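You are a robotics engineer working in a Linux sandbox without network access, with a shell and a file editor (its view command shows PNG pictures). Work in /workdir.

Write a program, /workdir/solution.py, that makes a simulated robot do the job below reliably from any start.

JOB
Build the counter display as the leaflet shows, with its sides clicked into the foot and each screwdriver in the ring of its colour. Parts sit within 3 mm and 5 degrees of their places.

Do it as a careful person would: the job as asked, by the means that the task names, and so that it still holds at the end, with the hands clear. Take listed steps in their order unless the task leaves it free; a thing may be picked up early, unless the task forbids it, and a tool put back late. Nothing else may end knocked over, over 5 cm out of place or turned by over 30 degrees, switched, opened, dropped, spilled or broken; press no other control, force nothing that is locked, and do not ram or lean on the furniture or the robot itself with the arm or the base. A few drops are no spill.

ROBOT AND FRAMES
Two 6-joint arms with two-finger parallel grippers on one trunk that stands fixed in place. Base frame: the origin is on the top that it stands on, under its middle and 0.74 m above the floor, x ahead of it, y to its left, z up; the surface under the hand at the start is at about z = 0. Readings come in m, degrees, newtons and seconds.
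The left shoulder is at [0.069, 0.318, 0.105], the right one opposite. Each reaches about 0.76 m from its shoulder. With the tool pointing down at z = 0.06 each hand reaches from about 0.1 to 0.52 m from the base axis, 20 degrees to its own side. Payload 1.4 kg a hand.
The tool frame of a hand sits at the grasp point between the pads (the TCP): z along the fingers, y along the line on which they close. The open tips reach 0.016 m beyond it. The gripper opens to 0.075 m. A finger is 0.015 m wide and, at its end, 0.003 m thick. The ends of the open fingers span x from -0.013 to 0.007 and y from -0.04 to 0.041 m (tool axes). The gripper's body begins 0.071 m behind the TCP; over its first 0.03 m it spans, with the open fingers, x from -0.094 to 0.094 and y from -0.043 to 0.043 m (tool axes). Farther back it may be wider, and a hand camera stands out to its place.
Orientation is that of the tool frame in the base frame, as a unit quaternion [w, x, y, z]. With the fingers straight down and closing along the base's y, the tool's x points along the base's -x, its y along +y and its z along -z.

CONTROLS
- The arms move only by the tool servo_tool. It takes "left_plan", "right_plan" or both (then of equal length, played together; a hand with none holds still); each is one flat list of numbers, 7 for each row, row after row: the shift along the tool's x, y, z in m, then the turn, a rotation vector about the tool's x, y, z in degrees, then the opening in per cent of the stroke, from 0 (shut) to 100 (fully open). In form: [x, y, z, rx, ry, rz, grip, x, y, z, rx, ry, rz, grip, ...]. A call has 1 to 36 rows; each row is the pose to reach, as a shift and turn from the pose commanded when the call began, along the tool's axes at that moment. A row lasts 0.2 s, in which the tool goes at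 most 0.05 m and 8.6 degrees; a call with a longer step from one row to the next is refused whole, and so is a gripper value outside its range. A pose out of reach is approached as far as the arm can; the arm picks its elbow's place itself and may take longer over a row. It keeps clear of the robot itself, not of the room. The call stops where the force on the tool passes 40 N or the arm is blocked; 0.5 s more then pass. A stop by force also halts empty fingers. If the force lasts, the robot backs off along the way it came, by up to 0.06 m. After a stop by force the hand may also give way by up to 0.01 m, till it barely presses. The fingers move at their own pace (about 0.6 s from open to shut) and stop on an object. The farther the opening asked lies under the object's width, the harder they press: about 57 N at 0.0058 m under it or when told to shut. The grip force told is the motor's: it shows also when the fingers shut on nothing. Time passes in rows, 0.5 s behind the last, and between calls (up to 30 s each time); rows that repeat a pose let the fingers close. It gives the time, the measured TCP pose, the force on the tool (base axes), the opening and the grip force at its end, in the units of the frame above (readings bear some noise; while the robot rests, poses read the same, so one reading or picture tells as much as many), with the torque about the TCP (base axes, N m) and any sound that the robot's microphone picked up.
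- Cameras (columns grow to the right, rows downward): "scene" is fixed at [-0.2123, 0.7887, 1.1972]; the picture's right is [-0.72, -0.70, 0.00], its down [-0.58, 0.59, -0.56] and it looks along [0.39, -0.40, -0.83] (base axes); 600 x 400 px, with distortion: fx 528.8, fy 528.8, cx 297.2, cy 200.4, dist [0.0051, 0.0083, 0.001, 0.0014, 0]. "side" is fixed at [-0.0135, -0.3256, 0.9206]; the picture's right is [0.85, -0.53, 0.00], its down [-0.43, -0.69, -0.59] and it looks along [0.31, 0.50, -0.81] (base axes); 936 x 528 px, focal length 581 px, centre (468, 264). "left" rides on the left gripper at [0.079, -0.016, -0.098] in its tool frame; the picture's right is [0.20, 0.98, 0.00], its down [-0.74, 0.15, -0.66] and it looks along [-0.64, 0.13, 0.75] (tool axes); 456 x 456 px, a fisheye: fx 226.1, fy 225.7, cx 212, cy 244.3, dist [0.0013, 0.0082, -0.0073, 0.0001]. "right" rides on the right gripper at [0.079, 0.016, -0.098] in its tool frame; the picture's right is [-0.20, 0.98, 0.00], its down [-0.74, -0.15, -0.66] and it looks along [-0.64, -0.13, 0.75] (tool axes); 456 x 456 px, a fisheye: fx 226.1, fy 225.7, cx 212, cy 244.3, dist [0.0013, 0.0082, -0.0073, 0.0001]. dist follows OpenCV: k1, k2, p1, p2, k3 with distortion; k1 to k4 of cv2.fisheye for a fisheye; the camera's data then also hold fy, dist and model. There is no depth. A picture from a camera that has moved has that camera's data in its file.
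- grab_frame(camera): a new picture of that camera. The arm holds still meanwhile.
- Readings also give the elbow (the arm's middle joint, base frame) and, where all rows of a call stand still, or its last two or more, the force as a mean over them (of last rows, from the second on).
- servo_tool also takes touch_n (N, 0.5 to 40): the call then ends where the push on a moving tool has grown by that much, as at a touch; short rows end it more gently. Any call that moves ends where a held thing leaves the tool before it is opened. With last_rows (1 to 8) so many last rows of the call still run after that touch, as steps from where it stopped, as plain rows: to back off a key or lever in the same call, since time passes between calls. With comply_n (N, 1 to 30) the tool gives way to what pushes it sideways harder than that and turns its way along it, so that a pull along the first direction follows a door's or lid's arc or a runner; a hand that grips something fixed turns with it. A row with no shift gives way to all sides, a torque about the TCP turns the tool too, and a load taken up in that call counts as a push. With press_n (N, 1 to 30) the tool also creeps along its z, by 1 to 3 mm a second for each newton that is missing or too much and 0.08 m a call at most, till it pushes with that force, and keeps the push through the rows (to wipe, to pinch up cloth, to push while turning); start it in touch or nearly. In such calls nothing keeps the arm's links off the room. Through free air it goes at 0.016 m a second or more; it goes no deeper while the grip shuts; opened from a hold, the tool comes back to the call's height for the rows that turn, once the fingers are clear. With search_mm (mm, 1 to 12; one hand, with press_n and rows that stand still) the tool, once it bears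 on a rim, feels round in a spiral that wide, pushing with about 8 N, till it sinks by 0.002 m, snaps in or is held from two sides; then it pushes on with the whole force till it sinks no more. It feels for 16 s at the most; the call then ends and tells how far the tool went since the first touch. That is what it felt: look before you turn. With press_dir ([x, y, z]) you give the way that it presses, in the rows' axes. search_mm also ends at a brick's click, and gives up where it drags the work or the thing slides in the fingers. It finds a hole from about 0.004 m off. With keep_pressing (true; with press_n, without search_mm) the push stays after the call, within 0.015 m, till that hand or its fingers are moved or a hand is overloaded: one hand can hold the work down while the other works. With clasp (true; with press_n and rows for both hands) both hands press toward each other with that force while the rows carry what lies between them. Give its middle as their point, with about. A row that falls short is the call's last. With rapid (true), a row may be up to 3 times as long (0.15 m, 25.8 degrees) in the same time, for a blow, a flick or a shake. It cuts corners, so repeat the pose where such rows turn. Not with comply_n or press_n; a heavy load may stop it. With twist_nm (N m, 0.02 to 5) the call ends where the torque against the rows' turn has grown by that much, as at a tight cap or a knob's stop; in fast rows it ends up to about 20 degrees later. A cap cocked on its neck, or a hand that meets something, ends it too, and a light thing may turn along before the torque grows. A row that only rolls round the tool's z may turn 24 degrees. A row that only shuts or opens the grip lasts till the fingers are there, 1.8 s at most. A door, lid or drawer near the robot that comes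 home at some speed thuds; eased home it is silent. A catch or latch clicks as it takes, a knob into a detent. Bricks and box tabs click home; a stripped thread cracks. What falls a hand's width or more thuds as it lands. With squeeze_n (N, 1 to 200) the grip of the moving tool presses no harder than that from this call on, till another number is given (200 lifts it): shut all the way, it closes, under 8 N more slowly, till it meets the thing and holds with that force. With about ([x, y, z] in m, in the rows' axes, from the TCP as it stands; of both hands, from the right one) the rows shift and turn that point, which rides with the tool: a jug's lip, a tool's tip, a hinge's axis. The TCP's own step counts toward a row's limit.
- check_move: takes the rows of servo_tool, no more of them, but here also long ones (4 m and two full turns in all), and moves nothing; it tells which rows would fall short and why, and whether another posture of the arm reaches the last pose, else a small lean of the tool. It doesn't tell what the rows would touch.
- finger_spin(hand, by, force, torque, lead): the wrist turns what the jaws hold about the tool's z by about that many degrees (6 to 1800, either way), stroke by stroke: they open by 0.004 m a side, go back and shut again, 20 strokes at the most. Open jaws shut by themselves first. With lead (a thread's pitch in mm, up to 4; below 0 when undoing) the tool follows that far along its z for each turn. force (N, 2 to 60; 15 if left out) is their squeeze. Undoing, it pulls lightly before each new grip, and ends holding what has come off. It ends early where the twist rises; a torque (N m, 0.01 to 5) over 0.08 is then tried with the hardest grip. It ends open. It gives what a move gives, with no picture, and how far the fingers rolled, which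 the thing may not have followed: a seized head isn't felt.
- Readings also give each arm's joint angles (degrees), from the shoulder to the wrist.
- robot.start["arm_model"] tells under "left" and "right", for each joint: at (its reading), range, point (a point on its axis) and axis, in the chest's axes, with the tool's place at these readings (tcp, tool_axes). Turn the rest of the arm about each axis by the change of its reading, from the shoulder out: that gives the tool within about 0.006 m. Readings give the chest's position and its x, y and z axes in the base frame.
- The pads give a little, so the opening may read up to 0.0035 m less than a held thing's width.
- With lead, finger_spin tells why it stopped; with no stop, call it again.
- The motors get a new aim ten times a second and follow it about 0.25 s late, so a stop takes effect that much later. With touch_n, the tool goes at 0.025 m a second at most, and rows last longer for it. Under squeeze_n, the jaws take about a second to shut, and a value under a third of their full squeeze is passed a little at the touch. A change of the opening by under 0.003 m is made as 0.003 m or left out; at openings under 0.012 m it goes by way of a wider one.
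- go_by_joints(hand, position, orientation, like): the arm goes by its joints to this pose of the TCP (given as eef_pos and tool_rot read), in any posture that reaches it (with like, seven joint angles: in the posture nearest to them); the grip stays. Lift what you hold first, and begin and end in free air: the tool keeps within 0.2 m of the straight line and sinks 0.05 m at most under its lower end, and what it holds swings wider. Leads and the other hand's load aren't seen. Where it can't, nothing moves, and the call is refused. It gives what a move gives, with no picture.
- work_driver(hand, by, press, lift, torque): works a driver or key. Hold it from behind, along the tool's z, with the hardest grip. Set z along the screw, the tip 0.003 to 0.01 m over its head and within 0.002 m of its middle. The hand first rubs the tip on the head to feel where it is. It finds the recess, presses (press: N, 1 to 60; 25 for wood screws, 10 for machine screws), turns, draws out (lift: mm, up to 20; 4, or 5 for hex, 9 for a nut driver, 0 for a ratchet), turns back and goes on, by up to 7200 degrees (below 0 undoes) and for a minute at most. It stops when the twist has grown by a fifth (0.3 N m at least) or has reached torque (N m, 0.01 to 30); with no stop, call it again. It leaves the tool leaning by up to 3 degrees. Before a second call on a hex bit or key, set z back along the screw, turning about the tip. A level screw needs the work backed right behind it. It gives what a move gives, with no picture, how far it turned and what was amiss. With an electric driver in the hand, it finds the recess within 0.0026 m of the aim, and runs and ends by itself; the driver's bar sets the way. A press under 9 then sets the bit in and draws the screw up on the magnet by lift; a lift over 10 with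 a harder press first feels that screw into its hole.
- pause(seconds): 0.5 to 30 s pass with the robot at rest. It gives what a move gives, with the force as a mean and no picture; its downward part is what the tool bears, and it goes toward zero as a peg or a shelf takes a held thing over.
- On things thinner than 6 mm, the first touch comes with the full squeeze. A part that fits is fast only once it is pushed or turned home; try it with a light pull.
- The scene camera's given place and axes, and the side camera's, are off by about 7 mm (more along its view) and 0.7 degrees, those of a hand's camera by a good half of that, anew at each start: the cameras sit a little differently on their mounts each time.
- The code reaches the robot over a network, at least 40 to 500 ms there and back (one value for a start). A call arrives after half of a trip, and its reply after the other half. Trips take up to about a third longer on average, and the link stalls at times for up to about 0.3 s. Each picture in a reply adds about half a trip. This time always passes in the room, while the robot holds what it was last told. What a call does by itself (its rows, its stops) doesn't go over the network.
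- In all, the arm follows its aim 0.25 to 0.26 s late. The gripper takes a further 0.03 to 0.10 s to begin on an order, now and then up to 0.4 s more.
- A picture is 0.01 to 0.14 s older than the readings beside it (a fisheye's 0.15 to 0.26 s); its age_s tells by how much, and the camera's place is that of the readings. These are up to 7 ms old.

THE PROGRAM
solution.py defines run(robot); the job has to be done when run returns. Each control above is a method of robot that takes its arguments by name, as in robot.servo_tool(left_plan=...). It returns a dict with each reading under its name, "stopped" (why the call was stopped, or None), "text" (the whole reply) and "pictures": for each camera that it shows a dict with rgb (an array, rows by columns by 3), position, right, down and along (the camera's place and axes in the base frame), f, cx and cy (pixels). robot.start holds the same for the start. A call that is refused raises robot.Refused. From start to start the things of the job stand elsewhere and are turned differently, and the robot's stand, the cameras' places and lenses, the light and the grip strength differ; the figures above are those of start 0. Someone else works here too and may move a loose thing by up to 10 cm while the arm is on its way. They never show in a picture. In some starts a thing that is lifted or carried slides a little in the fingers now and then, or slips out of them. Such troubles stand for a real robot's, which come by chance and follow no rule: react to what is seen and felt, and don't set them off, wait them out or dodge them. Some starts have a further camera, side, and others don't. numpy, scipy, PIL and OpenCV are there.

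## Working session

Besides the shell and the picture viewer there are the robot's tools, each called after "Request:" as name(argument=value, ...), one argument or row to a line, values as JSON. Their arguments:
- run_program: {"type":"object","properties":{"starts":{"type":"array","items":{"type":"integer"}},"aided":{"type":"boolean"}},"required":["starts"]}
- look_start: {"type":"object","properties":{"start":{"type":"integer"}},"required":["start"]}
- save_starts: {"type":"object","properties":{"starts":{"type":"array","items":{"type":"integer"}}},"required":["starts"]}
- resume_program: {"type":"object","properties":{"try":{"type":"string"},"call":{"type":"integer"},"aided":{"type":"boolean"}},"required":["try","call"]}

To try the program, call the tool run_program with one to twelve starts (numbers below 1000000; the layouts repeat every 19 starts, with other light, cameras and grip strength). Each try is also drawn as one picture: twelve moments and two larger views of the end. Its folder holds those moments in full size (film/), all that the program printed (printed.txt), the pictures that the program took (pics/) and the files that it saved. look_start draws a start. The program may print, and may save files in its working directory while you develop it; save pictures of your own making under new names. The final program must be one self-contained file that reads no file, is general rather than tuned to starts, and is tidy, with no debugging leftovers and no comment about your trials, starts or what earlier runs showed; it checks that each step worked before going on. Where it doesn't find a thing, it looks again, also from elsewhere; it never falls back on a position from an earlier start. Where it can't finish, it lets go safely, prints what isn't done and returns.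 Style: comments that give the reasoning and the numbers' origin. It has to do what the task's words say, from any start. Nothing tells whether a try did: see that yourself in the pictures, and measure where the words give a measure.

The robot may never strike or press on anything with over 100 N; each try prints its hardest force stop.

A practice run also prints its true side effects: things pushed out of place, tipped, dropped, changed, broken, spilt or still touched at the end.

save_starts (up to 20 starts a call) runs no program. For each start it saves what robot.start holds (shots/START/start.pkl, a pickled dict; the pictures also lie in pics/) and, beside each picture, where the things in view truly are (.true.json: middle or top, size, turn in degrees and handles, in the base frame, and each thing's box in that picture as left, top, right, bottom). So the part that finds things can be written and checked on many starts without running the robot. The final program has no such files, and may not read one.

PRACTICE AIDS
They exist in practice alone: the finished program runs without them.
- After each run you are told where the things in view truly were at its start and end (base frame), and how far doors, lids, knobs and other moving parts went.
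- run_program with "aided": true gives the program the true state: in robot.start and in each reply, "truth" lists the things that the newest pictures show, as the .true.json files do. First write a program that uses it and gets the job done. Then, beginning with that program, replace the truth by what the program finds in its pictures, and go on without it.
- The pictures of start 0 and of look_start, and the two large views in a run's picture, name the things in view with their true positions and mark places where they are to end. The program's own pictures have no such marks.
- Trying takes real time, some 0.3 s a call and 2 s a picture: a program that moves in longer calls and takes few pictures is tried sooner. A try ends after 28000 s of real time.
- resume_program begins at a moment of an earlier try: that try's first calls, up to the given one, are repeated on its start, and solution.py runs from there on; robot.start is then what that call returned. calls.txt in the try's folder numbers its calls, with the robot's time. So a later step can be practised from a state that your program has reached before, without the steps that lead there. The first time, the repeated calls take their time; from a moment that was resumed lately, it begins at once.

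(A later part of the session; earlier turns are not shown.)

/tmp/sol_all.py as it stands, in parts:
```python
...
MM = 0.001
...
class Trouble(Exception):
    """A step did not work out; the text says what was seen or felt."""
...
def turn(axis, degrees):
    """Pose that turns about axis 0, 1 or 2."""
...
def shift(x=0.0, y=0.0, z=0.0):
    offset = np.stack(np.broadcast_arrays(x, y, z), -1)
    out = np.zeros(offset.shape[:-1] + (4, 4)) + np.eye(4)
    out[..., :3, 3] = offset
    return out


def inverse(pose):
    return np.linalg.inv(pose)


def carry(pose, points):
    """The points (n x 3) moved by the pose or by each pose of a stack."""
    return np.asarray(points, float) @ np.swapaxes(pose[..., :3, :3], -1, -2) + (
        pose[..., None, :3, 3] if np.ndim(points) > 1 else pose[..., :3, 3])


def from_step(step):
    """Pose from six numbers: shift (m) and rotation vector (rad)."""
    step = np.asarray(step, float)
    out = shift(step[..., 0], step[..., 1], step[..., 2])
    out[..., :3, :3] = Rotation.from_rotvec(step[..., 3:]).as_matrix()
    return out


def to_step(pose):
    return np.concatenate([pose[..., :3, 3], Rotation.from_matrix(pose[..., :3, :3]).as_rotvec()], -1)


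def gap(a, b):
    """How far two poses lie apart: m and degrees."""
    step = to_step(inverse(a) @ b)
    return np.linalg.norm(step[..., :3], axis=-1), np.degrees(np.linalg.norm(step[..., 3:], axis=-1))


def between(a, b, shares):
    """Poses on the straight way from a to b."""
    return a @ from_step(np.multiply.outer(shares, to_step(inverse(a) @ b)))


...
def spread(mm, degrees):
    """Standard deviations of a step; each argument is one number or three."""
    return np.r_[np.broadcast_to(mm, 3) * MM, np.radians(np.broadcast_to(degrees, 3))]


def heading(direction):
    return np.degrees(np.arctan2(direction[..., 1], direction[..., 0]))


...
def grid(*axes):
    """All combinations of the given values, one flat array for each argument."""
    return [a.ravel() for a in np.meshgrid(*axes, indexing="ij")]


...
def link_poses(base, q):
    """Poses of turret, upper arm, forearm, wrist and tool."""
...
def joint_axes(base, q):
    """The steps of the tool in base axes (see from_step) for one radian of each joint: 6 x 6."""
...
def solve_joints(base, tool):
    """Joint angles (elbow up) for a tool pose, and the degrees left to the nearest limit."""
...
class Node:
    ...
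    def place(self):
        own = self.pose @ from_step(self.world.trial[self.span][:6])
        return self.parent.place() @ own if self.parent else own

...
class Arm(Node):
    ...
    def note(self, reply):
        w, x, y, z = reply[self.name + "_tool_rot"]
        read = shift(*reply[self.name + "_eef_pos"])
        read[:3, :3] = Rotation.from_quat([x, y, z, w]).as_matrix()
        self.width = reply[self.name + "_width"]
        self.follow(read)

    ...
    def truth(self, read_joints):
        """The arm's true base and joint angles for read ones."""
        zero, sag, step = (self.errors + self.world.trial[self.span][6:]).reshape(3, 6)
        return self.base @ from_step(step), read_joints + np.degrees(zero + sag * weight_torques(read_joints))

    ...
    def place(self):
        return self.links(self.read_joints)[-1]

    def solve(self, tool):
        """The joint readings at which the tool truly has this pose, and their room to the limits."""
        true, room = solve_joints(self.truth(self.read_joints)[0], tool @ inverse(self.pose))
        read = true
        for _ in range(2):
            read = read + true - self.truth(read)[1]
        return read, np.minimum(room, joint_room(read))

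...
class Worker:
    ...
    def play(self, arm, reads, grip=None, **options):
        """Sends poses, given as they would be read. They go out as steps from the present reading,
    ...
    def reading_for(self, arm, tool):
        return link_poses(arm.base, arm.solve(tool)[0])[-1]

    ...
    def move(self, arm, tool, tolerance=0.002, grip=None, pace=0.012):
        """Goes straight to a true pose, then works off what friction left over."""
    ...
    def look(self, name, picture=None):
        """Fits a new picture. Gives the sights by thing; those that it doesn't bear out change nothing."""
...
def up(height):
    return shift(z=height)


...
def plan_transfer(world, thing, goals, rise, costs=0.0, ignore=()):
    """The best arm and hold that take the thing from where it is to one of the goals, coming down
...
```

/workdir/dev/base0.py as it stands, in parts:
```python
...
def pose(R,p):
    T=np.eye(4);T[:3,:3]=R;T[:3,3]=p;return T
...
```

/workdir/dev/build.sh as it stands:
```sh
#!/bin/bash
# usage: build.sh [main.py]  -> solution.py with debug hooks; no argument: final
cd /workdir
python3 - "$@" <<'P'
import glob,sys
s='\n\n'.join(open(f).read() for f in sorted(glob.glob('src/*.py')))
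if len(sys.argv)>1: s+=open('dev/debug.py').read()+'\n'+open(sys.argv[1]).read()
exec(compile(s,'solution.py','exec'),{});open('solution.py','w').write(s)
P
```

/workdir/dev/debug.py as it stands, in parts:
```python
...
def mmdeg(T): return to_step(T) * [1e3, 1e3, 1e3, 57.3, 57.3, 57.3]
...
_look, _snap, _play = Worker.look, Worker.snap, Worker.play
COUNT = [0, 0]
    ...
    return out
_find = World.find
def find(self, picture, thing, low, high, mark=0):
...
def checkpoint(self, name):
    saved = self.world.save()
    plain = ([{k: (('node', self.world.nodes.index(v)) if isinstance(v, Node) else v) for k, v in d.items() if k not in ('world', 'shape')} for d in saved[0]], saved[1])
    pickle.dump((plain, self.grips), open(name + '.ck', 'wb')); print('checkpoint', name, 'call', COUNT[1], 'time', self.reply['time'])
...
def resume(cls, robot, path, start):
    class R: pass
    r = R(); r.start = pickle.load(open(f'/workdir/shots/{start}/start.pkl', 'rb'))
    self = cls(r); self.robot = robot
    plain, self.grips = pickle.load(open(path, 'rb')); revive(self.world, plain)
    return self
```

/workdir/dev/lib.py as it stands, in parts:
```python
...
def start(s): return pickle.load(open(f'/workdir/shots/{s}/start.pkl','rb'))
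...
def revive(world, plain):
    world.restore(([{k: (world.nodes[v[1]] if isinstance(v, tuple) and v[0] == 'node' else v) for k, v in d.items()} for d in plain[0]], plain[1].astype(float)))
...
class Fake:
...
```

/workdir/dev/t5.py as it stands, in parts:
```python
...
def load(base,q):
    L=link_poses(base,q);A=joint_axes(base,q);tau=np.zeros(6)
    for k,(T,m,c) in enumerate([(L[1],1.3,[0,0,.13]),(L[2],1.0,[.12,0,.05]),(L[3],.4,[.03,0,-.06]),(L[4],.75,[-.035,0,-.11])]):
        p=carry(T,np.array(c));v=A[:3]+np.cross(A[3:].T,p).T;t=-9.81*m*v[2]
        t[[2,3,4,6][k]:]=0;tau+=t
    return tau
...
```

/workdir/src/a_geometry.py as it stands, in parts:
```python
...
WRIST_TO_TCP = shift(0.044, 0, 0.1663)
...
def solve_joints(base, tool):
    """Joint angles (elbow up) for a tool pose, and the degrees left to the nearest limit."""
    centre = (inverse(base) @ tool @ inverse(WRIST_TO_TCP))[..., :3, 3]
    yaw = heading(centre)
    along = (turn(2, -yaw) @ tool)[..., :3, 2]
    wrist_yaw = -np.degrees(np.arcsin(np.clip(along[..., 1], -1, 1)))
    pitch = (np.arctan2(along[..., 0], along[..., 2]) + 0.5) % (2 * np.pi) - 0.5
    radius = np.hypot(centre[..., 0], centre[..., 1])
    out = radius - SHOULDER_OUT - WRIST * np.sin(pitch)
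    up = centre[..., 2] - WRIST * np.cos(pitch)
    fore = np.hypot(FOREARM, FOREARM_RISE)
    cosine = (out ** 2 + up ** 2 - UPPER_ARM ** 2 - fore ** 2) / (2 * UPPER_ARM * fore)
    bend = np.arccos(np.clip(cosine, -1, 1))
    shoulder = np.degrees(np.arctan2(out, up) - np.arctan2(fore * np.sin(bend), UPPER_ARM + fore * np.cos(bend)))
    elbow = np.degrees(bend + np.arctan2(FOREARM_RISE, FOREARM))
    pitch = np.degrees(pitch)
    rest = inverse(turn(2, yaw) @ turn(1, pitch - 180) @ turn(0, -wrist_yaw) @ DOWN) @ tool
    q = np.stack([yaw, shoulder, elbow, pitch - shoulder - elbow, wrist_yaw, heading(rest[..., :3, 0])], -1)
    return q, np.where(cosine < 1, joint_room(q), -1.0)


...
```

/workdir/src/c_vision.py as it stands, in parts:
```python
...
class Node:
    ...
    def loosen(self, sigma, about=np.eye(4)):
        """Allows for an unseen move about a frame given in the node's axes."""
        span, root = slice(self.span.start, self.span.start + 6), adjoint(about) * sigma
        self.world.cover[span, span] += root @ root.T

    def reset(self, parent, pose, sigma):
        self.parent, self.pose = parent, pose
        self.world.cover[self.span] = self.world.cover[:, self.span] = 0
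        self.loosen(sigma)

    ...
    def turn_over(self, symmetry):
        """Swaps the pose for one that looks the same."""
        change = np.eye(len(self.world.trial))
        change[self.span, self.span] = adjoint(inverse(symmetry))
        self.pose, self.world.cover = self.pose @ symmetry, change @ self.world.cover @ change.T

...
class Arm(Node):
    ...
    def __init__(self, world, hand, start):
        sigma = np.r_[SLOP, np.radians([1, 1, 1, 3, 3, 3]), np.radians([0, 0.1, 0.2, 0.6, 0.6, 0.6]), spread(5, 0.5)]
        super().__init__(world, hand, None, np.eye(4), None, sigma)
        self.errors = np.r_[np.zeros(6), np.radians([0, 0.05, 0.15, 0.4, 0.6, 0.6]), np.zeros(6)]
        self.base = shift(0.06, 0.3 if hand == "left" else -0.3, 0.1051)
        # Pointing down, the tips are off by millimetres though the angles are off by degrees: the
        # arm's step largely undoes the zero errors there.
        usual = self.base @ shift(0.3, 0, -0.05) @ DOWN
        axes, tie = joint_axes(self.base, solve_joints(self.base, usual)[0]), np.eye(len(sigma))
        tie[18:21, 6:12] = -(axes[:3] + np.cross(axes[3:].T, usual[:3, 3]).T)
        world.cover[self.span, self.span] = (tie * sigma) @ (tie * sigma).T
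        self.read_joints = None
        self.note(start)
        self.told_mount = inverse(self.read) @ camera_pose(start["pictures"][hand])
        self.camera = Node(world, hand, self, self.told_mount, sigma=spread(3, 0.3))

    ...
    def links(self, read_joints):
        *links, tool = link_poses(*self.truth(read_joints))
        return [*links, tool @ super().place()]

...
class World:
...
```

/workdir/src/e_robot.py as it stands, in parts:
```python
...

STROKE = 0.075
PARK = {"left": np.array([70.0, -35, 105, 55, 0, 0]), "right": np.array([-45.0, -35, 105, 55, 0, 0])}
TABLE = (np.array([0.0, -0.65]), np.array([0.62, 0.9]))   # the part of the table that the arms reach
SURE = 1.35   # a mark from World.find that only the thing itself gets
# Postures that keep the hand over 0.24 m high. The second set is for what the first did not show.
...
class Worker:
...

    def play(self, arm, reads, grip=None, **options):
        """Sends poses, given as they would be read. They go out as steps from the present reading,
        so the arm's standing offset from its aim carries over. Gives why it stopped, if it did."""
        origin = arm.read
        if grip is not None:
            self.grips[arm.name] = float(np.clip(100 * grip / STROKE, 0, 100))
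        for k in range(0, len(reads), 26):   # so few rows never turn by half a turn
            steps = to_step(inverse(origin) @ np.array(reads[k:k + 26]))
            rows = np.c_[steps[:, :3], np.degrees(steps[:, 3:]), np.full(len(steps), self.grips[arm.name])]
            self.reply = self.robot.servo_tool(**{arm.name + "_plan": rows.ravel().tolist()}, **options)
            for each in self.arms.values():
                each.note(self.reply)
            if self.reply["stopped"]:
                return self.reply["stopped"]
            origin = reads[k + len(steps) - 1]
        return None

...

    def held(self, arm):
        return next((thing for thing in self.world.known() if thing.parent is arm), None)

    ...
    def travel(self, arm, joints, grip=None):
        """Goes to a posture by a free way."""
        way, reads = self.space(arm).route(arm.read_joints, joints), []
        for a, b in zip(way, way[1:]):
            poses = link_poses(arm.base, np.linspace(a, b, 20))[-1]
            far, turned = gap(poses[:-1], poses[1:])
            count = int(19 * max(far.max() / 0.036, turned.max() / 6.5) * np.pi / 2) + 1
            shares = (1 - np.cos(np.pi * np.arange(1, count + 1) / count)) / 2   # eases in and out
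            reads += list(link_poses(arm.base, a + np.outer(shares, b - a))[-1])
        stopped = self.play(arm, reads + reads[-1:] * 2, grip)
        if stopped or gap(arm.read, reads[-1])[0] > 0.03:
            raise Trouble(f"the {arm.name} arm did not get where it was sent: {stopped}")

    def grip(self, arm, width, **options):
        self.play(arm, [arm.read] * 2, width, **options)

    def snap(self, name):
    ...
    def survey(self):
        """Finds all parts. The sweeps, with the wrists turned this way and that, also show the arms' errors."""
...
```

```bash
cd /workdir; head -45 runs/011_start0/printed.txt | cut -c1-200; sed -n 40,66p runs/010_start0/calls.txt | cut -c1-200
```

```text
[-12.94 -22.43 121.89  49.88 -14.66 -21.86] taken
stair c [0. 0. 0. 0. 0. 0.] r [ 0.03 -0.01  0.   -0.    0.01  0.02] tau [-0.26 -0.02 -0.46 -0.34  0.12 -0.06] F [ 1.3 -1.3  0.6] None
stair c [ 0.2 -0.2 -0.2  0.2  0.2  0.2] r [ 0.37 -0.35  0.07 -0.02  0.46  0.64] tau [-0.07 -0.1  -0.54 -0.37  0.01 -0.05] F [ 1.4 -0.6  0.8] None
stair c [ 0.4 -0.4 -0.4  0.4  0.4  0.4] r [ 0.45 -0.68  0.11 -0.03  0.54  0.73] tau [-0.12  0.17  0.23  0.    0.08 -0.08] F [ 0.  -0.7 -0.9] None
stair c [ 0.6 -0.6 -0.6  0.6  0.6  0.6] r [ 0.76 -0.73  0.05  0.16  0.74  0.98] tau [-0.16  0.38  0.49  0.06  0.11 -0.06] F [ 0.1 -0.8 -1.7] None
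stair c [ 0.8 -0.8 -0.8  0.8  0.8  0.8] r [ 1.09 -1.4  -0.13  0.32  1.35  1.33] tau [-0.38  0.21  0.09 -0.11  0.25 -0.1 ] F [ 0.5 -1.7 -0.7] None
stair c [ 1. -1. -1.  1.  1.  1.] r [ 1.38 -1.43 -0.2   0.47  1.53  1.56] tau [ 0.03  0.43  0.62  0.14 -0.01 -0.06] F [ 0.  -0.2 -1.9] None
stair c [ 1.5 -1.5 -1.5  1.5  1.5  1.5] r [ 1.4  -2.29 -0.67  0.91  1.53  1.66] tau [-0.24  0.37  0.08 -0.28  0.14 -0.03] F [ 1.6 -1.1 -1.2] None
stair c [ 2. -2. -2.  2.  2.  2.] r [ 1.89 -2.38 -1.07  1.25  1.97  2.28] tau [ 0.04  0.25  0.27 -0.05 -0.03 -0.02] F [ 0.5  0.  -1.2] None
stair c [ 1.8 -1.8 -1.8  1.8  1.8  1.8] r [ 1.65 -2.49 -1.06  1.38  1.87  2.19] tau [ 0.08  0.41  0.89  0.38 -0.01  0.04] F [-0.9  0.5 -2.2] None
stair c [ 1.6 -1.6 -1.6  1.6  1.6  1.6] r [ 1.6  -2.48 -1.04  1.37  1.84  2.14] tau [ 0.16  0.04  0.16  0.15 -0.14  0.09] F [-0.3  0.8 -0.1] None
stair c [ 1.4 -1.4 -1.4  1.4  1.4  1.4] r [ 1.61 -2.49 -0.62  0.96  1.85  2.15] tau [ 0.1   0.16  0.26  0.14 -0.06  0.05] F [-0.1  0.5 -0.5] None
stair c [ 1.2 -1.2 -1.2  1.2  1.2  1.2] r [ 1.31 -2.07 -0.75  1.    1.69  1.63] tau [ 0.13  0.23  0.59  0.32 -0.05  0.07] F [-0.8  0.8 -1.2] None
stair c [ 1. -1. -1.  1.  1.  1.] r [ 1.39 -2.13 -0.44  0.62  1.71  1.72] tau [ 0.04 -0.23 -0.44 -0.18 -0.02 -0.04] F [0.4 0.  1.1] None
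stair c [ 0.8 -0.8 -0.8  0.8  0.8  0.8] r [ 1.28 -1.86 -0.36  0.52  1.63  1.73] tau [-0.06  0.3   0.3   0.04  0.04  0.03] F [ 0.4 -0.2 -1. ] None
stair c [ 0.6 -0.6 -0.6  0.6  0.6  0.6] r [ 0.87 -1.75 -0.01  0.34  1.31  1.27] tau [ 0.08 -0.09  0.    0.14 -0.04  0.05] F [-0.5  0.5  0.5] None
stair c [ 0.4 -0.4 -0.4  0.4  0.4  0.4] r [ 0.41 -0.97  0.12  0.21  0.8   0.87] tau [ 0.16  0.55  0.76  0.23 -0.02  0.03] F [ 0.2  0.7 -2.1] None
stair c [ 0.2 -0.2 -0.2  0.2  0.2  0.2] r [ 0.41 -0.97  0.12  0.21  0.8   0.87] tau [ 0.33  0.19  0.35  0.21 -0.2   0.12] F [-0.1  1.5 -0.6] None
stair c [0. 0. 0. 0. 0. 0.] r [ 0.3  -0.96  0.45 -0.24  0.67  0.67] tau [ 0.16 -0.05  0.09  0.16 -0.11  0.09] F [-0.5  0.9  0.2] None
stair c [ 0.2 -0.2 -0.2  0.2  0.2  0.2] r [ 0.3  -0.96  0.43 -0.22  0.67  0.67] tau [ 0.36  0.22  0.72  0.45 -0.2   0.08] F [-1.2  1.6 -1.2] None
stair c [ 0.4 -0.4 -0.4  0.4  0.4  0.4] r [ 0.29 -0.97  0.37 -0.14  0.66  0.67] tau [ 0.19  0.51  0.83  0.31 -0.07  0.09] F [-0.2  1.  -2.1] None
stair c [ 0.6 -0.6 -0.6  0.6  0.6  0.6] r [ 0.79 -1.11  0.08  0.12  1.14  1.05] tau [-0.24  0.34  0.32 -0.02  0.2  -0.1 ] F [ 0.4 -1.2 -1.3] None
stair c [ 0.8 -0.8 -0.8  0.8  0.8  0.8] r [ 0.92 -1.25  0.03  0.18  1.18  1.19] tau [-0.18  0.43  0.63  0.12  0.13 -0.05] F [-0.1 -0.8 -2. ] None
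same c [0. 0. 0. 0. 0. 0.] r [ 0.12 -0.74  0.24  0.01  0.38  0.44] tau [ 0.58  0.3   0.66  0.35 -0.32  0.15] F [-0.4  2.5 -1.3] None
same c [ 0.1 -0.1 -0.1  0.1  0.1  0.1] r [ 0.47 -1.04  0.3   0.06  0.94  0.89] tau [ 0.3  -0.04 -0.02  0.03 -0.16  0.04] F [0.1 1.2 0.2] None
same c [ 0.2 -0.2 -0.2  0.2  0.2  0.2] r [ 0.31 -1.19  0.38 -0.05  0.65  0.71] tau [ 0.09  0.26  0.32  0.12 -0.03  0.04] F [ 0.2  0.4 -0.8] None
same c [ 0.3 -0.3 -0.3  0.3  0.3  0.3] r [ 0.65 -1.26  0.2   0.1   0.93  0.98] tau [ 0.12  0.13  0.06  0.   -0.07  0.04] F [ 0.5  0.5 -0.2] None
same c [0. 0. 0. 0. 0. 0.] r [ 0.33 -0.98  0.42 -0.06  0.76  0.79] tau [ 0.06 -0.    0.07  0.1  -0.02  0.09] F [-0.2  0.6  0.1] None
same c [0. 0. 0. 0. 0. 0.] r [ 0.2  -1.01  0.54 -0.24  0.66  0.71] tau [ 0.09 -0.02  0.11  0.17 -0.06  0.08] F [-0.5  0.6  0.2] None
same c [-0.1  0.1  0.1 -0.1 -0.1 -0.1] r [ 0.23 -0.8   0.53 -0.31  0.65  0.48] tau [ 0.25 -0.17 -0.23  0.   -0.18  0.08] F [0.1 1.1 0.9] None
dither c [0. 0. 0. 0. 0. 0.] r [ 0.01 -0.67  0.55 -0.52  0.34  0.58] tau [ 0.1   0.54  0.64  0.07  0.03 -0.05] F [ 0.6  0.2 -2.2] None
dither c [ 0.1 -0.1 -0.1  0.1  0.1  0.1] r [ 0.33 -0.72  0.46 -0.33  0.62  0.71] tau [-0.27  0.22  0.47  0.26  0.2  -0.06] F [-0.9 -1.1 -0.9] None
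dither c [ 0.2 -0.2 -0.2  0.2  0.2  0.2] r [ 0.26 -0.82  0.34 -0.26  0.27  0.63] tau [-0.17 -0.02 -0.2  -0.11  0.11 -0.05] F [ 0.4 -0.8  0.4] None
dither c [ 0.3 -0.3 -0.3  0.3  0.3  0.3] r [ 0.45 -0.69  0.14  0.05  0.71  0.79] tau [ 0.17  0.51  1.01  0.43 -0.07  0.02] F [-0.9  0.7 -2.4] None
dither c [0. 0. 0. 0. 0. 0.] r [-0.09 -0.76  0.78 -0.46  0.15  0.27] tau [ 0.14  0.38  0.62  0.22 -0.06 -0.  ] F [-0.2  0.4 -1.6] None
dither c [0. 0. 0. 0. 0. 0.] r [ 0.1  -0.72  0.6  -0.4   0.36  0.42] tau [-0.01  0.32  0.19 -0.1   0.01  0.02] F [ 1.  -0.1 -1.1] None
dither c [-0.1  0.1  0.1 -0.1 -0.1 -0.1] r [ 0.13 -0.64  0.8  -0.8   0.34  0.47] tau [-0.08  0.19 -0.15 -0.33  0.07  0.  ] F [ 1.6 -0.3 -0.6] None
40 104.4 s servo_tool
41 105.7 s servo_tool
42 107.0 s servo_tool
43 108.3 s servo_tool
44 109.6 s servo_tool
45 110.9 s servo_tool
46 113.2 s servo_tool
47 113.4 s grab_frame
48 118.8 s servo_tool
49 119.0 s grab_frame
50 121.4 s servo_tool
51 121.6 s grab_frame
52 123.5 s servo_tool
53 123.7 s grab_frame
54 125.6 s servo_tool
55 125.8 s grab_frame
56 127.6 s servo_tool
57 127.8 s grab_frame
58 146.5 s servo_tool
59 146.7 s grab_frame
60 148.6 s servo_tool
61 150.5 s servo_tool
62 151.8 s servo_tool
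63 152.0 s grab_frame
64 158.5 s servo_tool
65 160.0 s servo_tool
66 165.3 s servo_tool
```

```bash
cd /workdir; cat > dev/x3.py <<'E'
def run(robot):
    self=resume(Handler,robot,'/workdir/runs/010_start0/fir_above.ck',0)
    arm=self.arms['left']; T=self.things; foot=T['foot']; thing=T['first side']
    self.look('left')
    goal=shift(0,.11,.026)
    tool=lambda h,y=0: foot.place()@shift(0,y,h)@goal@inverse(thing.pose)
    self.move(arm,tool(.024,-.02))
    log=[]; qc=[arm.read_joints.copy()]
    def cmd(qs,tag):
        C=link_poses(arm.base,qc[0])[-1]
        st=to_step(inverse(C)@link_poses(arm.base,np.array(qs))[-1])
        rows=np.c_[st[:,:3],np.degrees(st[:,3:]),np.zeros(len(st))]
        r=robot.servo_tool(left_plan=rows.ravel().tolist()); arm.note(r); qc[0]=np.array(qs[-1])
        ax=joint_axes(arm.base,arm.read_joints); f=np.array(r['left_force']); m=np.array(r['left_moment'])
        tau=ax.T@np.r_[f,m+np.cross(arm.read[:3,3],f)]
        log.append((tag,qc[0].copy(),arm.read_joints.copy(),f,m,tau))
        print(tag,'c-r',qc[0]-arm.read_joints,'tau',tau,'F',f,r['stopped'],mmdeg(inverse(foot.place()@goal)@thing.place()).round(1))
    q0=arm.read_joints.copy(); R0=arm.read.copy(); print(q0)
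    ax=joint_axes(arm.base,q0); lever=ax.T@np.r_[0,0,-1,np.cross(R0[:3,3],[0,0,-1])]; print('lever',lever)
    q1=solve_joints(arm.base,up(-.006)@R0)[0]
    K=np.array([80,80,80,20,10,10])
    for F in [0,2,4,6,9,12,15,18,21,24,18,12,6,0]:
        cmd([q1+np.degrees(F*lever/K)]*3,F)
        if F==24: self.look('left'); print(mmdeg(inverse(foot.place()@goal)@thing.place()).round(1))
    pickle.dump(log,open('log.pkl','wb'))
E
dev/build.sh dev/x3.py
```

```text
(no output)
```

Request:
resume_program(
  try="010_start0",
  call=49,
)

```text
start 0: the program ran to its end; ended at 142 s after 18 calls; force stops 0; side effects: cd side0 is still touched; picture: runs/012_start0/film.png
truly, at the start (base frame, m): display foot middle [0.331, 0.159, 0.013], turned -79.0 degrees; display sign middle [0.37, -0.194, 0.06], turned 11.0 degrees; green stubby screwdriver middle [0.22, 0.363, 0.013], turned -1.0 degrees; orange stubby screwdriver middle [0.157, 0.452, 0.013], turned 7.0 degrees; two-hole rail middle [0.151, 0.21, 0.007], turned 96.0 degrees; red screwdriver middle [0.366, 0.425, 0.013], turned 92.0 degrees; blue screwdriver middle [0.466, 0.491, 0.013], turned 89.0 degrees; yellow screwdriver middle [0.4, 0.356, 0.013], turned 95.0 degrees; three-hole rail middle [0.489, 0.133, 0.007], turned -88.0 degrees; stepped display side middle [0.304, -0.064, 0.101], turned -79.0 degrees; stepped display side middle [0.318, -0.133, 0.101], turned -79.0 degrees; yellow bit holder carton middle [0.245, 0.71, 0.008], turned 5.0 degrees; clear model cover middle [0.425, -0.37, 0.012], turned -90.0 degrees; yellow selector cam middle [0.265, -0.273, 0.029], turned -20.0 degrees; toothed ratchet wheel middle [0.275, -0.36, 0.025], turned -90.0 degrees; slotted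 panel rest middle [0.357, -0.125, 0.013], turned -79.0 degrees
truly, at the end (base frame, m): display foot middle [0.331, 0.159, 0.013], turned -79.0 degrees; display sign middle [0.37, -0.194, 0.06], turned 11.0 degrees; green stubby screwdriver middle [0.22, 0.363, 0.013], turned -1.0 degrees; orange stubby screwdriver middle [0.157, 0.452, 0.013], turned 7.0 degrees; two-hole rail middle [0.151, 0.21, 0.007], turned 96.0 degrees; red screwdriver middle [0.366, 0.425, 0.013], turned 92.0 degrees; blue screwdriver middle [0.466, 0.491, 0.013], turned 89.0 degrees; yellow screwdriver middle [0.4, 0.356, 0.013], turned 95.0 degrees; three-hole rail middle [0.489, 0.133, 0.007], turned -88.0 degrees; stepped display side middle [0.317, 0.248, 0.121], turned -78.0 degrees; stepped display side middle [0.318, -0.133, 0.101], turned -79.0 degrees; wide bronze bush middle [0.27, -0.45, 0.005], turned -90.0 degrees; toothed ratchet wheel middle [0.275, -0.36, 0.025], turned -90.0 degrees; display leaflet middle [0.624, 0.165, 0.133], turned -90.0 degrees; ratchet model base middle [0.325, -0.62, 0.037], turned -90.0 degrees; yellow selector cam middle [0.265, -0.273, 0.029], turned -20.0 degrees
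  0.   0.   0. ] foot:0.97/99 leaflet:0.58/24 first:0.90/129 three:0.91/182 yellow:0.90/52 blue:0.72/48 red:0.85/68 green:0.67/50
[-17.29 -21.93 125.59  45.32 -16.88 -25.57]
lever [ 0.    0.24  0.34  0.09  0.03 -0.  ]
0 c-r [-0.08 -0.02  0.53 -0.2  -0.06 -0.1 ] tau [-0.21 -0.24 -0.65 -0.19  0.19 -0.05] F [ 0.7 -0.9  1.8] None [  3.  -19.4  20.2   0.1  -0.6   0.1]
2 c-r [-0.04  0.3   1.01  0.27  0.39  0.03] tau [-0.16 -0.43 -0.39  0.24  0.08 -0.  ] F [-1.4 -0.5  2.5] None [  2.9 -19.1  20.1   0.2  -0.6   0.2]
4 c-r [ 0.07  0.7   1.37  0.9   0.58 -0.08] tau [ 0.11 -1.26 -1.77 -0.16 -0.14  0.09] F [-0.3  0.6  6.4] None [  2.6 -19.8  19.7   0.1  -0.6  -0.1]
6 c-r [-0.05  1.15  1.75  1.47  0.74 -0.05] tau [-0.13 -1.54 -2.22 -0.26 -0.06  0.06] F [-0.5 -0.4  7.8] None [  2.4 -19.7  19.5  -0.   -0.6   0. ]
9 c-r [ 0.    1.39  2.5   2.47  1.29 -0.14] tau [ 0.43 -2.08 -2.89 -0.42 -0.39  0.1 ] F [-0.1  1.7  9.8] None [  3.4 -19.9  18.8   0.1  -0.6  -0.1]
12 c-r [ 0.09  1.9   2.95  3.7   1.92 -0.26] tau [ 0.24 -2.64 -3.46 -0.54 -0.38  0.08] F [-1.   1.1 11.6] None [  4.4 -19.9  17.9   0.3  -0.8  -0.1]
15 c-r [ 0.04  2.3   3.66  4.56  2.2  -0.26] tau [ 0.21 -3.27 -4.32 -0.75 -0.43  0.16] F [-1.   1.3 14.2] None [  4.4 -20.3  17.3   0.2  -0.7  -0.2]
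18 c-r [ 0.08  2.46  4.28  5.35  2.75 -0.18] tau [ 0.06 -4.04 -5.82 -1.36 -0.43  0.11] F [ 0.5  0.4 17.7] None [  3.8 -19.8  15.2   0.4  -0.4  -0.1]
21 c-r [-0.1   3.12  4.84  6.21  3.1  -0.35] tau [-0.2  -4.24 -5.87 -1.31 -0.33  0.01] F [-0.7 -0.7 18.1] None [  3.6 -19.   14.8   0.4  -0.4  -0.1]
24 c-r [-0.08  3.69  5.2   6.98  3.64 -0.44] tau [-0.31 -4.9  -6.47 -1.3  -0.33 -0.02] F [-2.1 -1.  20.6] None [  2.1 -17.6  13.    0.7  -0.1  -0.1]
  look 2 left c4 t123 [-0.8 -0.   1.7 -0.2 -0.2 -0.1] foot:0.21/108 leaflet:0.43/23 three:0.17/189 yellow:0.34/59 blue:0.25/49 red:0.24/71 first:0.85/111 green:0.67/36
[  2.7 -18.   13.4   1.1   0.6  -0.3]
18 c-r [ 0.02  2.67  3.94  5.75  2.81 -0.3 ] tau [ 0.04 -3.59 -4.31 -0.68 -0.43  0.06] F [-2.7  0.6 14.5] None [  5.2 -19.7  15.5   0.9   0.1  -0.4]
12 c-r [ 0.11  2.06  2.78  4.11  1.95 -0.3 ] tau [ 0.17 -2.63 -3.36 -0.7  -0.41  0.1 ] F [-1.   1.  10.6] None [  6.4 -20.6  19.1   0.6  -0.5  -0.4]
6 c-r [ 0.01  0.96  1.37  2.58  1.04 -0.27] tau [ 0.19 -1.31 -1.72 -0.49 -0.26  0.06] F [0.  0.9 4.9] None [  6.8 -20.4  19.2   0.6  -0.5  -0.3]
0 c-r [ 0.12 -0.01 -0.11  1.14  0.47 -0.02] tau [ 0.19  0.12  0.54  0.25 -0.08  0.02] F [-1.   1.  -1.1] None [  7.5 -20.4  19.7   0.6  -0.7  -0.1]
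```

```bash
cd /workdir
cat > dev/x3.py <<'E'
def run(robot):
    self=resume(Handler,robot,'/workdir/runs/010_start0/fir_above.ck',0)
    arm=self.arms['left']; T=self.things; foot=T['foot']; thing=T['first side']
    self.look('left')
    goal=shift(0,.11,.026)
    tool=lambda h,y=0: foot.place()@shift(0,y,h)@goal@inverse(thing.pose)
    rel=lambda: mmdeg(inverse(foot.place()@goal)@thing.place()).round(1)
    self.move(arm,tool(.024)); self.look('left')
    C=1/np.array([80,80,80,10,10,10.])
    for y in [0,1,-1,2,-2,3,-3,1.5,-1.5,.5,-.5,4,-4]:
        self.move(arm,tool(.023,y*MM),.001); a=rel()
        R0=arm.read.copy(); q1=solve_joints(arm.base,up(-.008)@R0)[0]
        lever=joint_axes(arm.base,q1).T@np.r_[0,0,-1,np.cross(R0[:3,3],[0,0,-1])]
        R1=link_poses(arm.base,q1+np.degrees(1.0*lever*C))[-1]
        self.play(arm,list(between(R0,R1,np.linspace(.15,1,6)))+[R1]*2)
        print(y,a,rel(),self.reply['left_force'])
        self.play(arm,[arm.read@inverse(R1)@R0]*3)
E
dev/build.sh dev/x3.py
```

```text
(no output)
```

Request:
resume_program(
  try="010_start0",
  call=49,
)

```text
start 0: the program ran to its end; ended at 267 s after 105 calls; force stops 0; side effects: cd side0 is still touched; picture: runs/013_start0/film.png
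truly, at the start (base frame, m): display foot middle [0.331, 0.159, 0.013], turned -79.0 degrees; display sign middle [0.37, -0.194, 0.06], turned 11.0 degrees; green stubby screwdriver middle [0.22, 0.363, 0.013], turned -1.0 degrees; orange stubby screwdriver middle [0.157, 0.452, 0.013], turned 7.0 degrees; two-hole rail middle [0.151, 0.21, 0.007], turned 96.0 degrees; red screwdriver middle [0.366, 0.425, 0.013], turned 92.0 degrees; blue screwdriver middle [0.466, 0.491, 0.013], turned 89.0 degrees; yellow screwdriver middle [0.4, 0.356, 0.013], turned 95.0 degrees; three-hole rail middle [0.489, 0.133, 0.007], turned -88.0 degrees; stepped display side middle [0.304, -0.064, 0.101], turned -79.0 degrees; stepped display side middle [0.318, -0.133, 0.101], turned -79.0 degrees; yellow bit holder carton middle [0.245, 0.71, 0.008], turned 5.0 degrees; clear model cover middle [0.425, -0.37, 0.012], turned -90.0 degrees; yellow selector cam middle [0.265, -0.273, 0.029], turned -20.0 degrees; toothed ratchet wheel middle [0.275, -0.36, 0.025], turned -90.0 degrees; slotted panel rest middle [0.357, -0.125, 0.013], turned -79.0 degrees
truly, at the end (base frame, m): display foot middle [0.331, 0.159, 0.013], turned -79.0 degrees; display sign middle [0.37, -0.194, 0.06], turned 11.0 degrees; green stubby screwdriver middle [0.22, 0.363, 0.013], turned -1.0 degrees; orange stubby screwdriver middle [0.157, 0.452, 0.013], turned 7.0 degrees; two-hole rail middle [0.151, 0.21, 0.007], turned 96.0 degrees; red screwdriver middle [0.366, 0.425, 0.013], turned 92.0 degrees; blue screwdriver middle [0.466, 0.491, 0.013], turned 89.0 degrees; yellow screwdriver middle [0.4, 0.356, 0.013], turned 95.0 degrees; three-hole rail middle [0.489, 0.133, 0.007], turned -88.0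 degrees; stepped display side middle [0.309, 0.263, 0.123], turned -79.0 degrees; stepped display side middle [0.318, -0.133, 0.101], turned -79.0 degrees; wide bronze bush middle [0.27, -0.45, 0.005], turned -90.0 degrees; toothed ratchet wheel middle [0.275, -0.36, 0.025], turned -90.0 degrees; display leaflet middle [0.624, 0.165, 0.133], turned -90.0 degrees; ratchet model base middle [0.325, -0.62, 0.037], turned -90.0 degrees; yellow selector cam middle [0.265, -0.273, 0.029], turned -20.0 degrees
  look 1 left c1 t0 [-0.6  0.1 -0.4  0.   0.   0. ] foot:0.97/99 leaflet:0.58/24 first:0.90/129 three:0.91/182 yellow:0.90/52 blue:0.72/48 red:0.85/68 green:0.67/50
  look 2 left c5 t124 [ 0.1  0.  -0.1  0.1 -0.  -0. ] foot:0.97/102 leaflet:0.88/18 first:0.88/129 three:0.92/182 yellow:0.85/55 blue:0.78/48 red:0.88/70 green:0.53/44
0 [ 1.2  0.3 22.8  0.2 -0.2 -0. ] [ 1.6  1.4 20.2 -0.  -0.7  0.1] [-0.7, -0.3, 5.3]
1 [ 0.7  1.9 23.5  0.  -0.5 -0.3] [ 0.4  2.  19.6  0.1 -0.5 -0.2] [-0.3, -0.5, 6.6]
-1 [ 2.   0.6 23.   0.3 -0.5 -0. ] [ 0.3  1.1 19.6  0.  -0.4 -0.2] [0.6, -1.1, 5.2]
2 [ 0.9  3.1 24.5  0.2 -0.2 -0.2] [-1.2  4.4 19.6  0.2  0.  -0.1] [0.5, -1.1, 3.1]
-2 [ 1.5 -1.5 23.1  0.  -0.2 -0.1] [ 0.5 -0.9 16.5  0.2 -0.1 -0.1] [-2.4, 1.0, -0.7]
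3 [-0.   4.4 21.9  0.3 -0.1 -0.1] [ 0.3  4.3 19.8  0.  -0.6 -0.1] [-0.5, -0.1, 5.6]
-3 [ 1.2 -2.3 22.8  0.2 -0.2 -0.1] [ 0.6 -0.8 16.1  0.6 -0.3  0.1] [0.7, 0.5, 0.1]
1.5 [ 2.   1.7 23.9  0.1 -0.5  0. ] [ 2.   2.4 20.2  0.1 -0.7 -0.1] [-2.7, 1.0, 3.1]
-1.5 [ 1.  -0.7 22.7  0.4 -0.2  0.1] [ 0.9 -0.3 15.6  0.4 -0.3  0.1] [-0.3, -0.2, -0.8]
0.5 [ 1.   1.4 23.2  0.1 -0.3 -0.2] [ 0.5  1.1 19.8  0.1 -0.5 -0.2] [-0.4, 0.1, 5.0]
-0.5 [ 1.7  0.3 22.9  0.4 -0.3  0.1] [ 0.8 -0.6 15.   0.2 -0.2 -0.1] [-3.2, 3.3, -4.0]
4 [ 0.7  4.6 22.6  0.1 -0.2  0.2] [ 0.9  3.8 19.7 -0.3 -0.3 -0.1] [-4.1, -0.8, -0.2]
-4 [ 0.7 -3.5 22.8  0.1 -0.2 -0.1] [ 0.4 -3.3 19.9 -0.1 -0.3  0.1] [0.3, -0.5, 4.5]
```

```bash
cd /workdir; cat > dev/t11.py <<'E'
from lib import *
w=Worker(Fake(start(0)));plain,_=pickle.load(open('/workdir/runs/010_start0/fir_above.ck','rb'));revive(w.world,plain)
arm=w.arms['left']
tool=arm.place()
print(mmdeg(inverse(arm.read)@w.reading_for(arm,tool)))
print(mmdeg(inverse(arm.read)@link_poses(arm.base,arm.read_joints)[-1]))
print(arm.read_joints,arm.solve(tool)[0])
d=pickle.load(open('/workdir/runs/010_start0/look017.pkl','rb'))[1]
print(mmdeg(arm.told_mount))
E
cd dev; python3 t11.py; grep -n "look 1[6-9]\|look 20" -A1 ../runs/010_start0/printed.txt | cut -c1-100
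```

```text
[-1.15  0.32  0.31 -0.07 -0.39  0.18]
[-0.  0. -0.  0. -0. -0.]
[-12.8  -22.44 121.91  49.95 -14.53 -21.76] [-12.8  -22.53 122.02  49.58 -14.73 -21.49]
[ 78.08 -16.16 -97.13 -34.36 -28.08  74.65]
45:  look 16 left c49 t119 [-2.2 -1.3 -1.1  0.3 -0.1  0. ] leaflet:0.44/23 foot:0.97/99 first:0.91/1
46-[-0.33 -0.27 39.37  0.79  0.92  0.2 ]
--
49:  look 17 left c51 t121 [-0.1 -0.  -0.1  0.1 -0.  -0. ] foot:0.97/103 leaflet:0.79/19 first:0.91/
50-  seen [ 0.91  1.12 24.53  0.3  -0.37 -0.49] hold [ 1.    0.65  0.79  0.54  0.6  -0.04]
--
52:  look 18 left c53 t124 [ 0.1  0.1 -0.1  0.   0.   0. ] foot:0.97/103 leaflet:0.51/19 first:0.90/
53-  seen [ 0.87  1.14 24.65  0.36 -0.31 -0.5 ] hold [ 1.    0.63  0.89  0.5   0.64 -0.  ]
--
55:  look 19 left c55 t126 [ 0.3 -0.1 -0.1  0.  -0.  -0. ] foot:0.99/99 leaflet:0.71/18 first:0.88/1
56-  seen [ 2.16  0.32 25.84  0.19 -0.47 -0.19] hold [0.97 0.59 0.75 0.45 0.61 0.02]
--
58:  look 20 left c57 t128 [ 0.1 -0.1 -0.1 -0.   0.   0. ] foot:0.96/100 leaflet:0.64/18 first:0.90/
59-  seen [ 2.1   0.36 25.93  0.23 -0.52 -0.16] hold [0.99 0.56 0.64 0.41 0.58 0.03]
```

```bash
cd /workdir; cat >> dev/t11.py <<'E'
print('leftover',mmdeg(arm.pose),arm.pose)
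b,q=arm.truth(arm.read_joints);print(q,solve_joints(b,link_poses(b,q)[-1])[0], solve_joints(b,tool@inverse(arm.pose))[0])
print(b, np.degrees(arm.errors[:12]))
E
cd dev; python3 t11.py
```

```text
[-1.15  0.32  0.31 -0.07 -0.39  0.18]
[-0.  0. -0.  0. -0. -0.]
[-12.8  -22.44 121.91  49.95 -14.53 -21.76] [-12.8  -22.53 122.02  49.58 -14.73 -21.49]
[ 78.08 -16.16 -97.13 -34.36 -28.08  74.65]
leftover [ 0.7  -1.33  0.45  0.11  0.16  0.04] [[ 1. -0.  0.  0.]
 [ 0.  1. -0. -0.]
 [-0.  0.  1.  0.]
 [ 0.  0.  0.  1.]]
[-12.82 -22.36 121.74  49.15 -14.62 -20.28] [-12.82 -22.45 121.85  48.78 -14.83 -20.01] [-12.82 -22.45 121.85  48.78 -14.83 -20.01]
[[ 1.    0.   -0.01  0.05]
 [-0.    1.   -0.    0.3 ]
 [ 0.01  0.    1.    0.11]
 [ 0.    0.    0.    1.  ]] [-0.02 -0.07 -0.51 -1.02 -0.11  1.47  0.    0.08  0.07  0.35  0.17  0.62]
```

```bash
cd /workdir; python3 - <<'E'
import re
p='src/a_geometry.py';s=open(p).read()
s=s.replace("""    centre = (inverse(base) @ tool @ inverse(WRIST_TO_TCP))[..., :3, 3]
""","""    tool = inverse(base) @ tool
    centre = (tool @ inverse(WRIST_TO_TCP))[..., :3, 3]
""")
open(p,'w').write(s)
E
cd dev; python3 t11.py | head -3; cd ..; python3 - <<'E'
import cv2,glob
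print(glob.glob('/workdir/runs/010_start0/pics/*')[:3], glob.glob('/workdir/v/*'))
E
```

```text
[-0. -0.  0.  0. -0. -0.]
[-0.  0. -0.  0. -0. -0.]
[-12.8  -22.44 121.91  49.95 -14.53 -21.76] [-12.8  -22.44 121.91  49.95 -14.53 -21.76]
['/workdir/runs/010_start0/pics/065_left.png', '/workdir/runs/010_start0/pics/112_right.json', '/workdir/runs/010_start0/pics/070_left.json'] ['/workdir/v/armerr0.pkl', '/workdir/v/a.png', '/workdir/v/all.txt', '/workdir/v/cal0.pkl', '/workdir/v/pics.pkl', '/workdir/v/armerr12.pkl', '/workdir/v/b.png']
```

```bash
cd /workdir; python3 - <<'E'
p='src/e_robot.py';s=open(p).read()
a=s.index("    def play(self"); b=s.index("    def held(self")
s=s[:a]+'''    def play(self, arm, reads, grip=None, touching=False):
        """Sends poses, given as they would be read in free air. arm.aim is that pose for the
        present command; free moves teach it how far the arm comes to rest off its command."""
        start = arm.aim
        if grip is not None:
            self.grips[arm.name] = float(np.clip(100 * grip / STROKE, 0, 100))
        for k in range(0, len(reads), 26):   # so few rows never turn by half a turn
            steps = to_step(inverse(arm.aim) @ np.array(reads[k:k + 26]))
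            rows = np.c_[steps[:, :3], np.degrees(steps[:, 3:]), np.full(len(steps), self.grips[arm.name])]
            self.reply = self.robot.servo_tool(**{arm.name + "_plan": rows.ravel().tolist()})
            for each in self.arms.values():
                each.note(self.reply)
            if self.reply["stopped"]:
                arm.aim = arm.read
                raise Trouble(f"the {arm.name} arm was stopped: {self.reply['stopped']}")
            arm.aim = reads[k + len(steps) - 1]
        if not touching:
            # Each rest scatters by about 0.8 mm, so a short move is believed only by half.
            arm.aim = between(arm.aim, arm.read, min(1.0, 0.5 + gap(start, arm.aim)[0] / 0.04))

    def line(self, arm, joints, pace=0.012):
        """Readings on the straight way to a posture. The last is repeated, as the arm follows late."""
        goal = link_poses(arm.base, joints)[-1]
        far, turned = gap(arm.aim, goal)
        count = int(max(far, turned * 0.003) / pace) + 1
        return [*between(arm.aim, goal, np.arange(1, count + 1) / count), goal, goal]

    def posture(self, arm, tool):
        joints, room = arm.solve(tool)
        if room < -1 or not np.allclose(arm.links(joints)[-1], tool, atol=0.003):
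            raise Trouble(f"out of the {arm.name} arm's reach")
        return joints

    def move(self, arm, tool, tolerance=0.003, grip=None, pace=0.012):
        """Goes straight to a true pose, then works off what friction left over."""
        for _ in range(4):
            self.play(arm, self.line(arm, self.posture(arm, tool), pace), grip)
            far, turned = gap(arm.place(), tool)
            if max(far, turned * 0.002) < tolerance:
                break

    def bear(self, arm, tool, force=0.0, pace=0.004):
        """Holds a true pose and bears down with a force. The joints are springs, so each is aimed
        beyond its place by its own share of the load; a plain downward aim would tip the wrist."""
        joints = self.posture(arm, tool)
        down = np.array([0, 0, -force])
        torques = joint_axes(*arm.truth(joints)).T @ np.r_[down, np.cross(tool[:3, 3], down)]
        self.play(arm, self.line(arm, joints + GIVE * torques, pace), touching=True)

'''+s[b:]
s=s.replace('''        stopped = self.play(arm, reads + reads[-1:] * 2, grip)
        if stopped or gap(arm.read, reads[-1])[0] > 0.03:
            raise Trouble(f"the {arm.name} arm did not get where it was sent: {stopped}")
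''','''        self.play(arm, reads + reads[-1:] * 2, grip)
        if gap(arm.read, reads[-1])[0] > 0.03:
            raise Trouble(f"the {arm.name} arm did not get where it was sent")
''')
s=s.replace('''    def grip(self, arm, width, **options):
        self.play(arm, [arm.read] * 2, width, **options)
''','''    def grip(self, arm, width):
        self.play(arm, [arm.aim] * 2, width, touching=True)
''')
s=s.replace("STROKE = 0.075\n","STROKE = 0.075\n# Degrees that each joint gives per N m, measured by pressing: its motor's spring and its flex.\nGIVE = np.array([0.72, 0.77, 0.87, 6.0, 6.3, 6.3])\n")
open(p,'w').write(s)
p='src/c_vision.py';s=open(p).read()
s=s.replace("""        self.note(start)
        self.told""","""        self.note(start)
        self.aim = self.read
        self.told""")
open(p,'w').write(s)
p='dev/debug.py';s=open(p).read()
a=s.index("def play(self");b=s.index("_find = World.find")
s=s[:a]+'''def play(self, arm, reads, grip=None, touching=False):
    COUNT[1] += (len(reads) + 25) // 26
    try: _play(self, arm, reads, grip, touching)
    finally:
        extra = [l for l in self.reply['text'].split('\\n') if not l.startswith(('left_', 'right_', 'time', 'chest', 'left joints allow', 'right joints allow'))]
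        if extra or self.reply['stopped']: print('   play', COUNT[1], self.reply['stopped'], 'F', self.reply[arm.name + '_force'], 'w', arm.width, extra, [k for k in self.reply if not k.startswith(('left_', 'right_'))])
'''+s[b:]
s=s.replace("revive(self.world, plain)\n    return self","revive(self.world, plain)\n    for a in self.arms.values():\n        if not hasattr(a,'aim') or gap(a.aim,a.read)[0]>.1: a.aim=a.read\n    return self")
open(p,'w').write(s)
E
cat > src/g_handling.py <<'E'
# ---------------------------------------------------------------------------------------------
# Taking and placing parts
# ---------------------------------------------------------------------------------------------

class Handler(Worker):
    def park(self, arm):
        if np.abs(arm.read_joints - PARK[arm.name]).max() > 5:
            self.travel(arm, PARK[arm.name])

    def other(self, arm):
        return next(each for each in self.arms.values() if each is not arm)

    def go(self, arm, tool):
        self.travel(arm, self.posture(arm, tool))

    def take(self, thing, plan):
        arm, holds = plan.arm, plan.holds

        def tool(back=0.0):
            return thing.place() @ plan.hold @ shift(z=-back)

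        self.park(self.other(arm))
        self.grip(arm, holds.opening)
        self.go(arm, tool(holds.back))
        thing.loosen(spread(1, 0.5))
        self.look(arm.name)
        self.move(arm, tool(holds.back))
        self.look(arm.name)
        self.move(arm, tool(), pace=0.008)
        self.look(arm.name)
        self.move(arm, tool(), 0.0012)
        self.clamp(arm, thing, plan.hold)
        self.move(arm, up(holds.lift) @ arm.place(), 0.004, pace=0.006)
        self.look(arm.name)

    def clamp(self, arm, thing, hold):
        """Shuts the fingers. They centre the thing and turn it flat to their pads."""
        slip = to_step(inverse(arm.place()) @ thing.place() @ hold) * [1, 0, 1, 0, 1, 0]
        self.grip(arm, 0)
        thing.reset(arm, from_step(slip) @ inverse(hold), np.zeros(6))
        thing.loosen(spread((1.5, 0.4, 1.5), (0.7, 1.5, 0.7)), inverse(thing.pose))

    def engage(self, thing, base, goal, entry, play, depth=0.008):
        """Gets a held thing into its opening. `goal` is its final pose in the base part's axes,
        `entry` the height over that at which it meets the rim, `play` the clearance in x and y.
        The arm rests less exactly than that, so it pecks: each miss rules out the place where it
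        came down. Gives the goal as it was felt."""
        arm = thing.parent
        spots = np.stack(grid(*[np.linspace(-0.004, 0.004, 33)] * 2), -1)
        odds = 1 / (1 + (spots ** 2).sum(1) / 0.0012 ** 2) ** 2
        hits = 1 / (1 + (((spots[:, None] - spots) / (np.array(play) + 0.0003)) ** 4).sum(-1))

        def tool(spot, height):
            return base.place() @ shift(*spot, height) @ goal @ inverse(thing.pose)

        for peck in range(20):
            spot = spots[(hits @ odds).argmax()]
            self.move(arm, tool(spot, entry + 0.004), 0.002, pace=0.006)
            if peck % 3 == 0:
                self.look(arm.name)
            self.move(arm, tool(spot, entry + 0.004), 0.001)
            self.bear(arm, tool(spot, entry - depth), pace=0.002)
            where = (inverse(base.place()) @ thing.place() @ inverse(goal))
            where = carry(where, goal[:3, 3] - [0, 0, 0]) - goal[:3, 3]
            print('   peck', spot * 1e3, where * 1e3, self.reply[arm.name + '_force'])
            if where[2] < entry - 0.4 * depth:
                return shift(*where[:2]) @ goal
            odds *= 1 - 0.8 * hits[np.linalg.norm(spots - where[:2], axis=1).argmin()]
            self.bear(arm, tool(spot, entry + 0.004))
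        raise Trouble(f"the {thing.name} does not go in")
E
cat > dev/x2.py <<'E'
def rel(self, thing, base, goal): return mmdeg(inverse(base.place() @ goal) @ thing.place()).round(2)
def run(robot):
    self=resume(Handler,robot,'/workdir/runs/010_start0/survey.ck',0)
    for a in self.arms.values(): a.aim=a.read
    T=self.things; foot=T['foot']
    if abs(heading(foot.place()[:3,0]))>90: foot.turn_over(turn(2,180))
    for name,y in (('first side',.11),('second side',-.11)):
        thing=T[name]; goal=shift(0,y,.026)
        plan=plan_transfer(self.world,thing,(foot.place()@goal)[None],.04); arm=plan.arm
        print(arm.name,plan.score,mmdeg(plan.hold))
        self.take(thing,plan); print('width',arm.width,'hold',mmdeg(thing.pose@plan.hold))
        tool=lambda h,g=goal: foot.place()@up(h)@g@inverse(thing.pose)
        self.go(arm,tool(.04)); self.look(arm.name); print(rel(self,thing,foot,goal))
        checkpoint(self,name[:3]+'_above')
        felt=self.engage(thing,foot,goal,.019,(.0025,.0005))
        for F in (0,5,10,15,20,25,30):
            self.bear(arm,tool(0,felt),F); print(F,rel(self,thing,foot,goal),self.reply[arm.name+'_force'])
            if 'click' in self.reply['text']: break
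        self.bear(arm,tool(0,felt))
        self.look(arm.name); print('  seen',rel(self,thing,foot,goal),'hold',mmdeg(thing.pose@plan.hold))
        self.grip(arm,.03); thing.reset(foot,goal,spread((1,1,3),1))
        self.move(arm,arm.place()@shift(z=-.045),.005)
        self.look(arm.name); print('  seen',rel(self,thing,foot,goal))
        checkpoint(self,name[:3]+'_done')
E
dev/build.sh dev/x2.py
```

```text
(no output)
```

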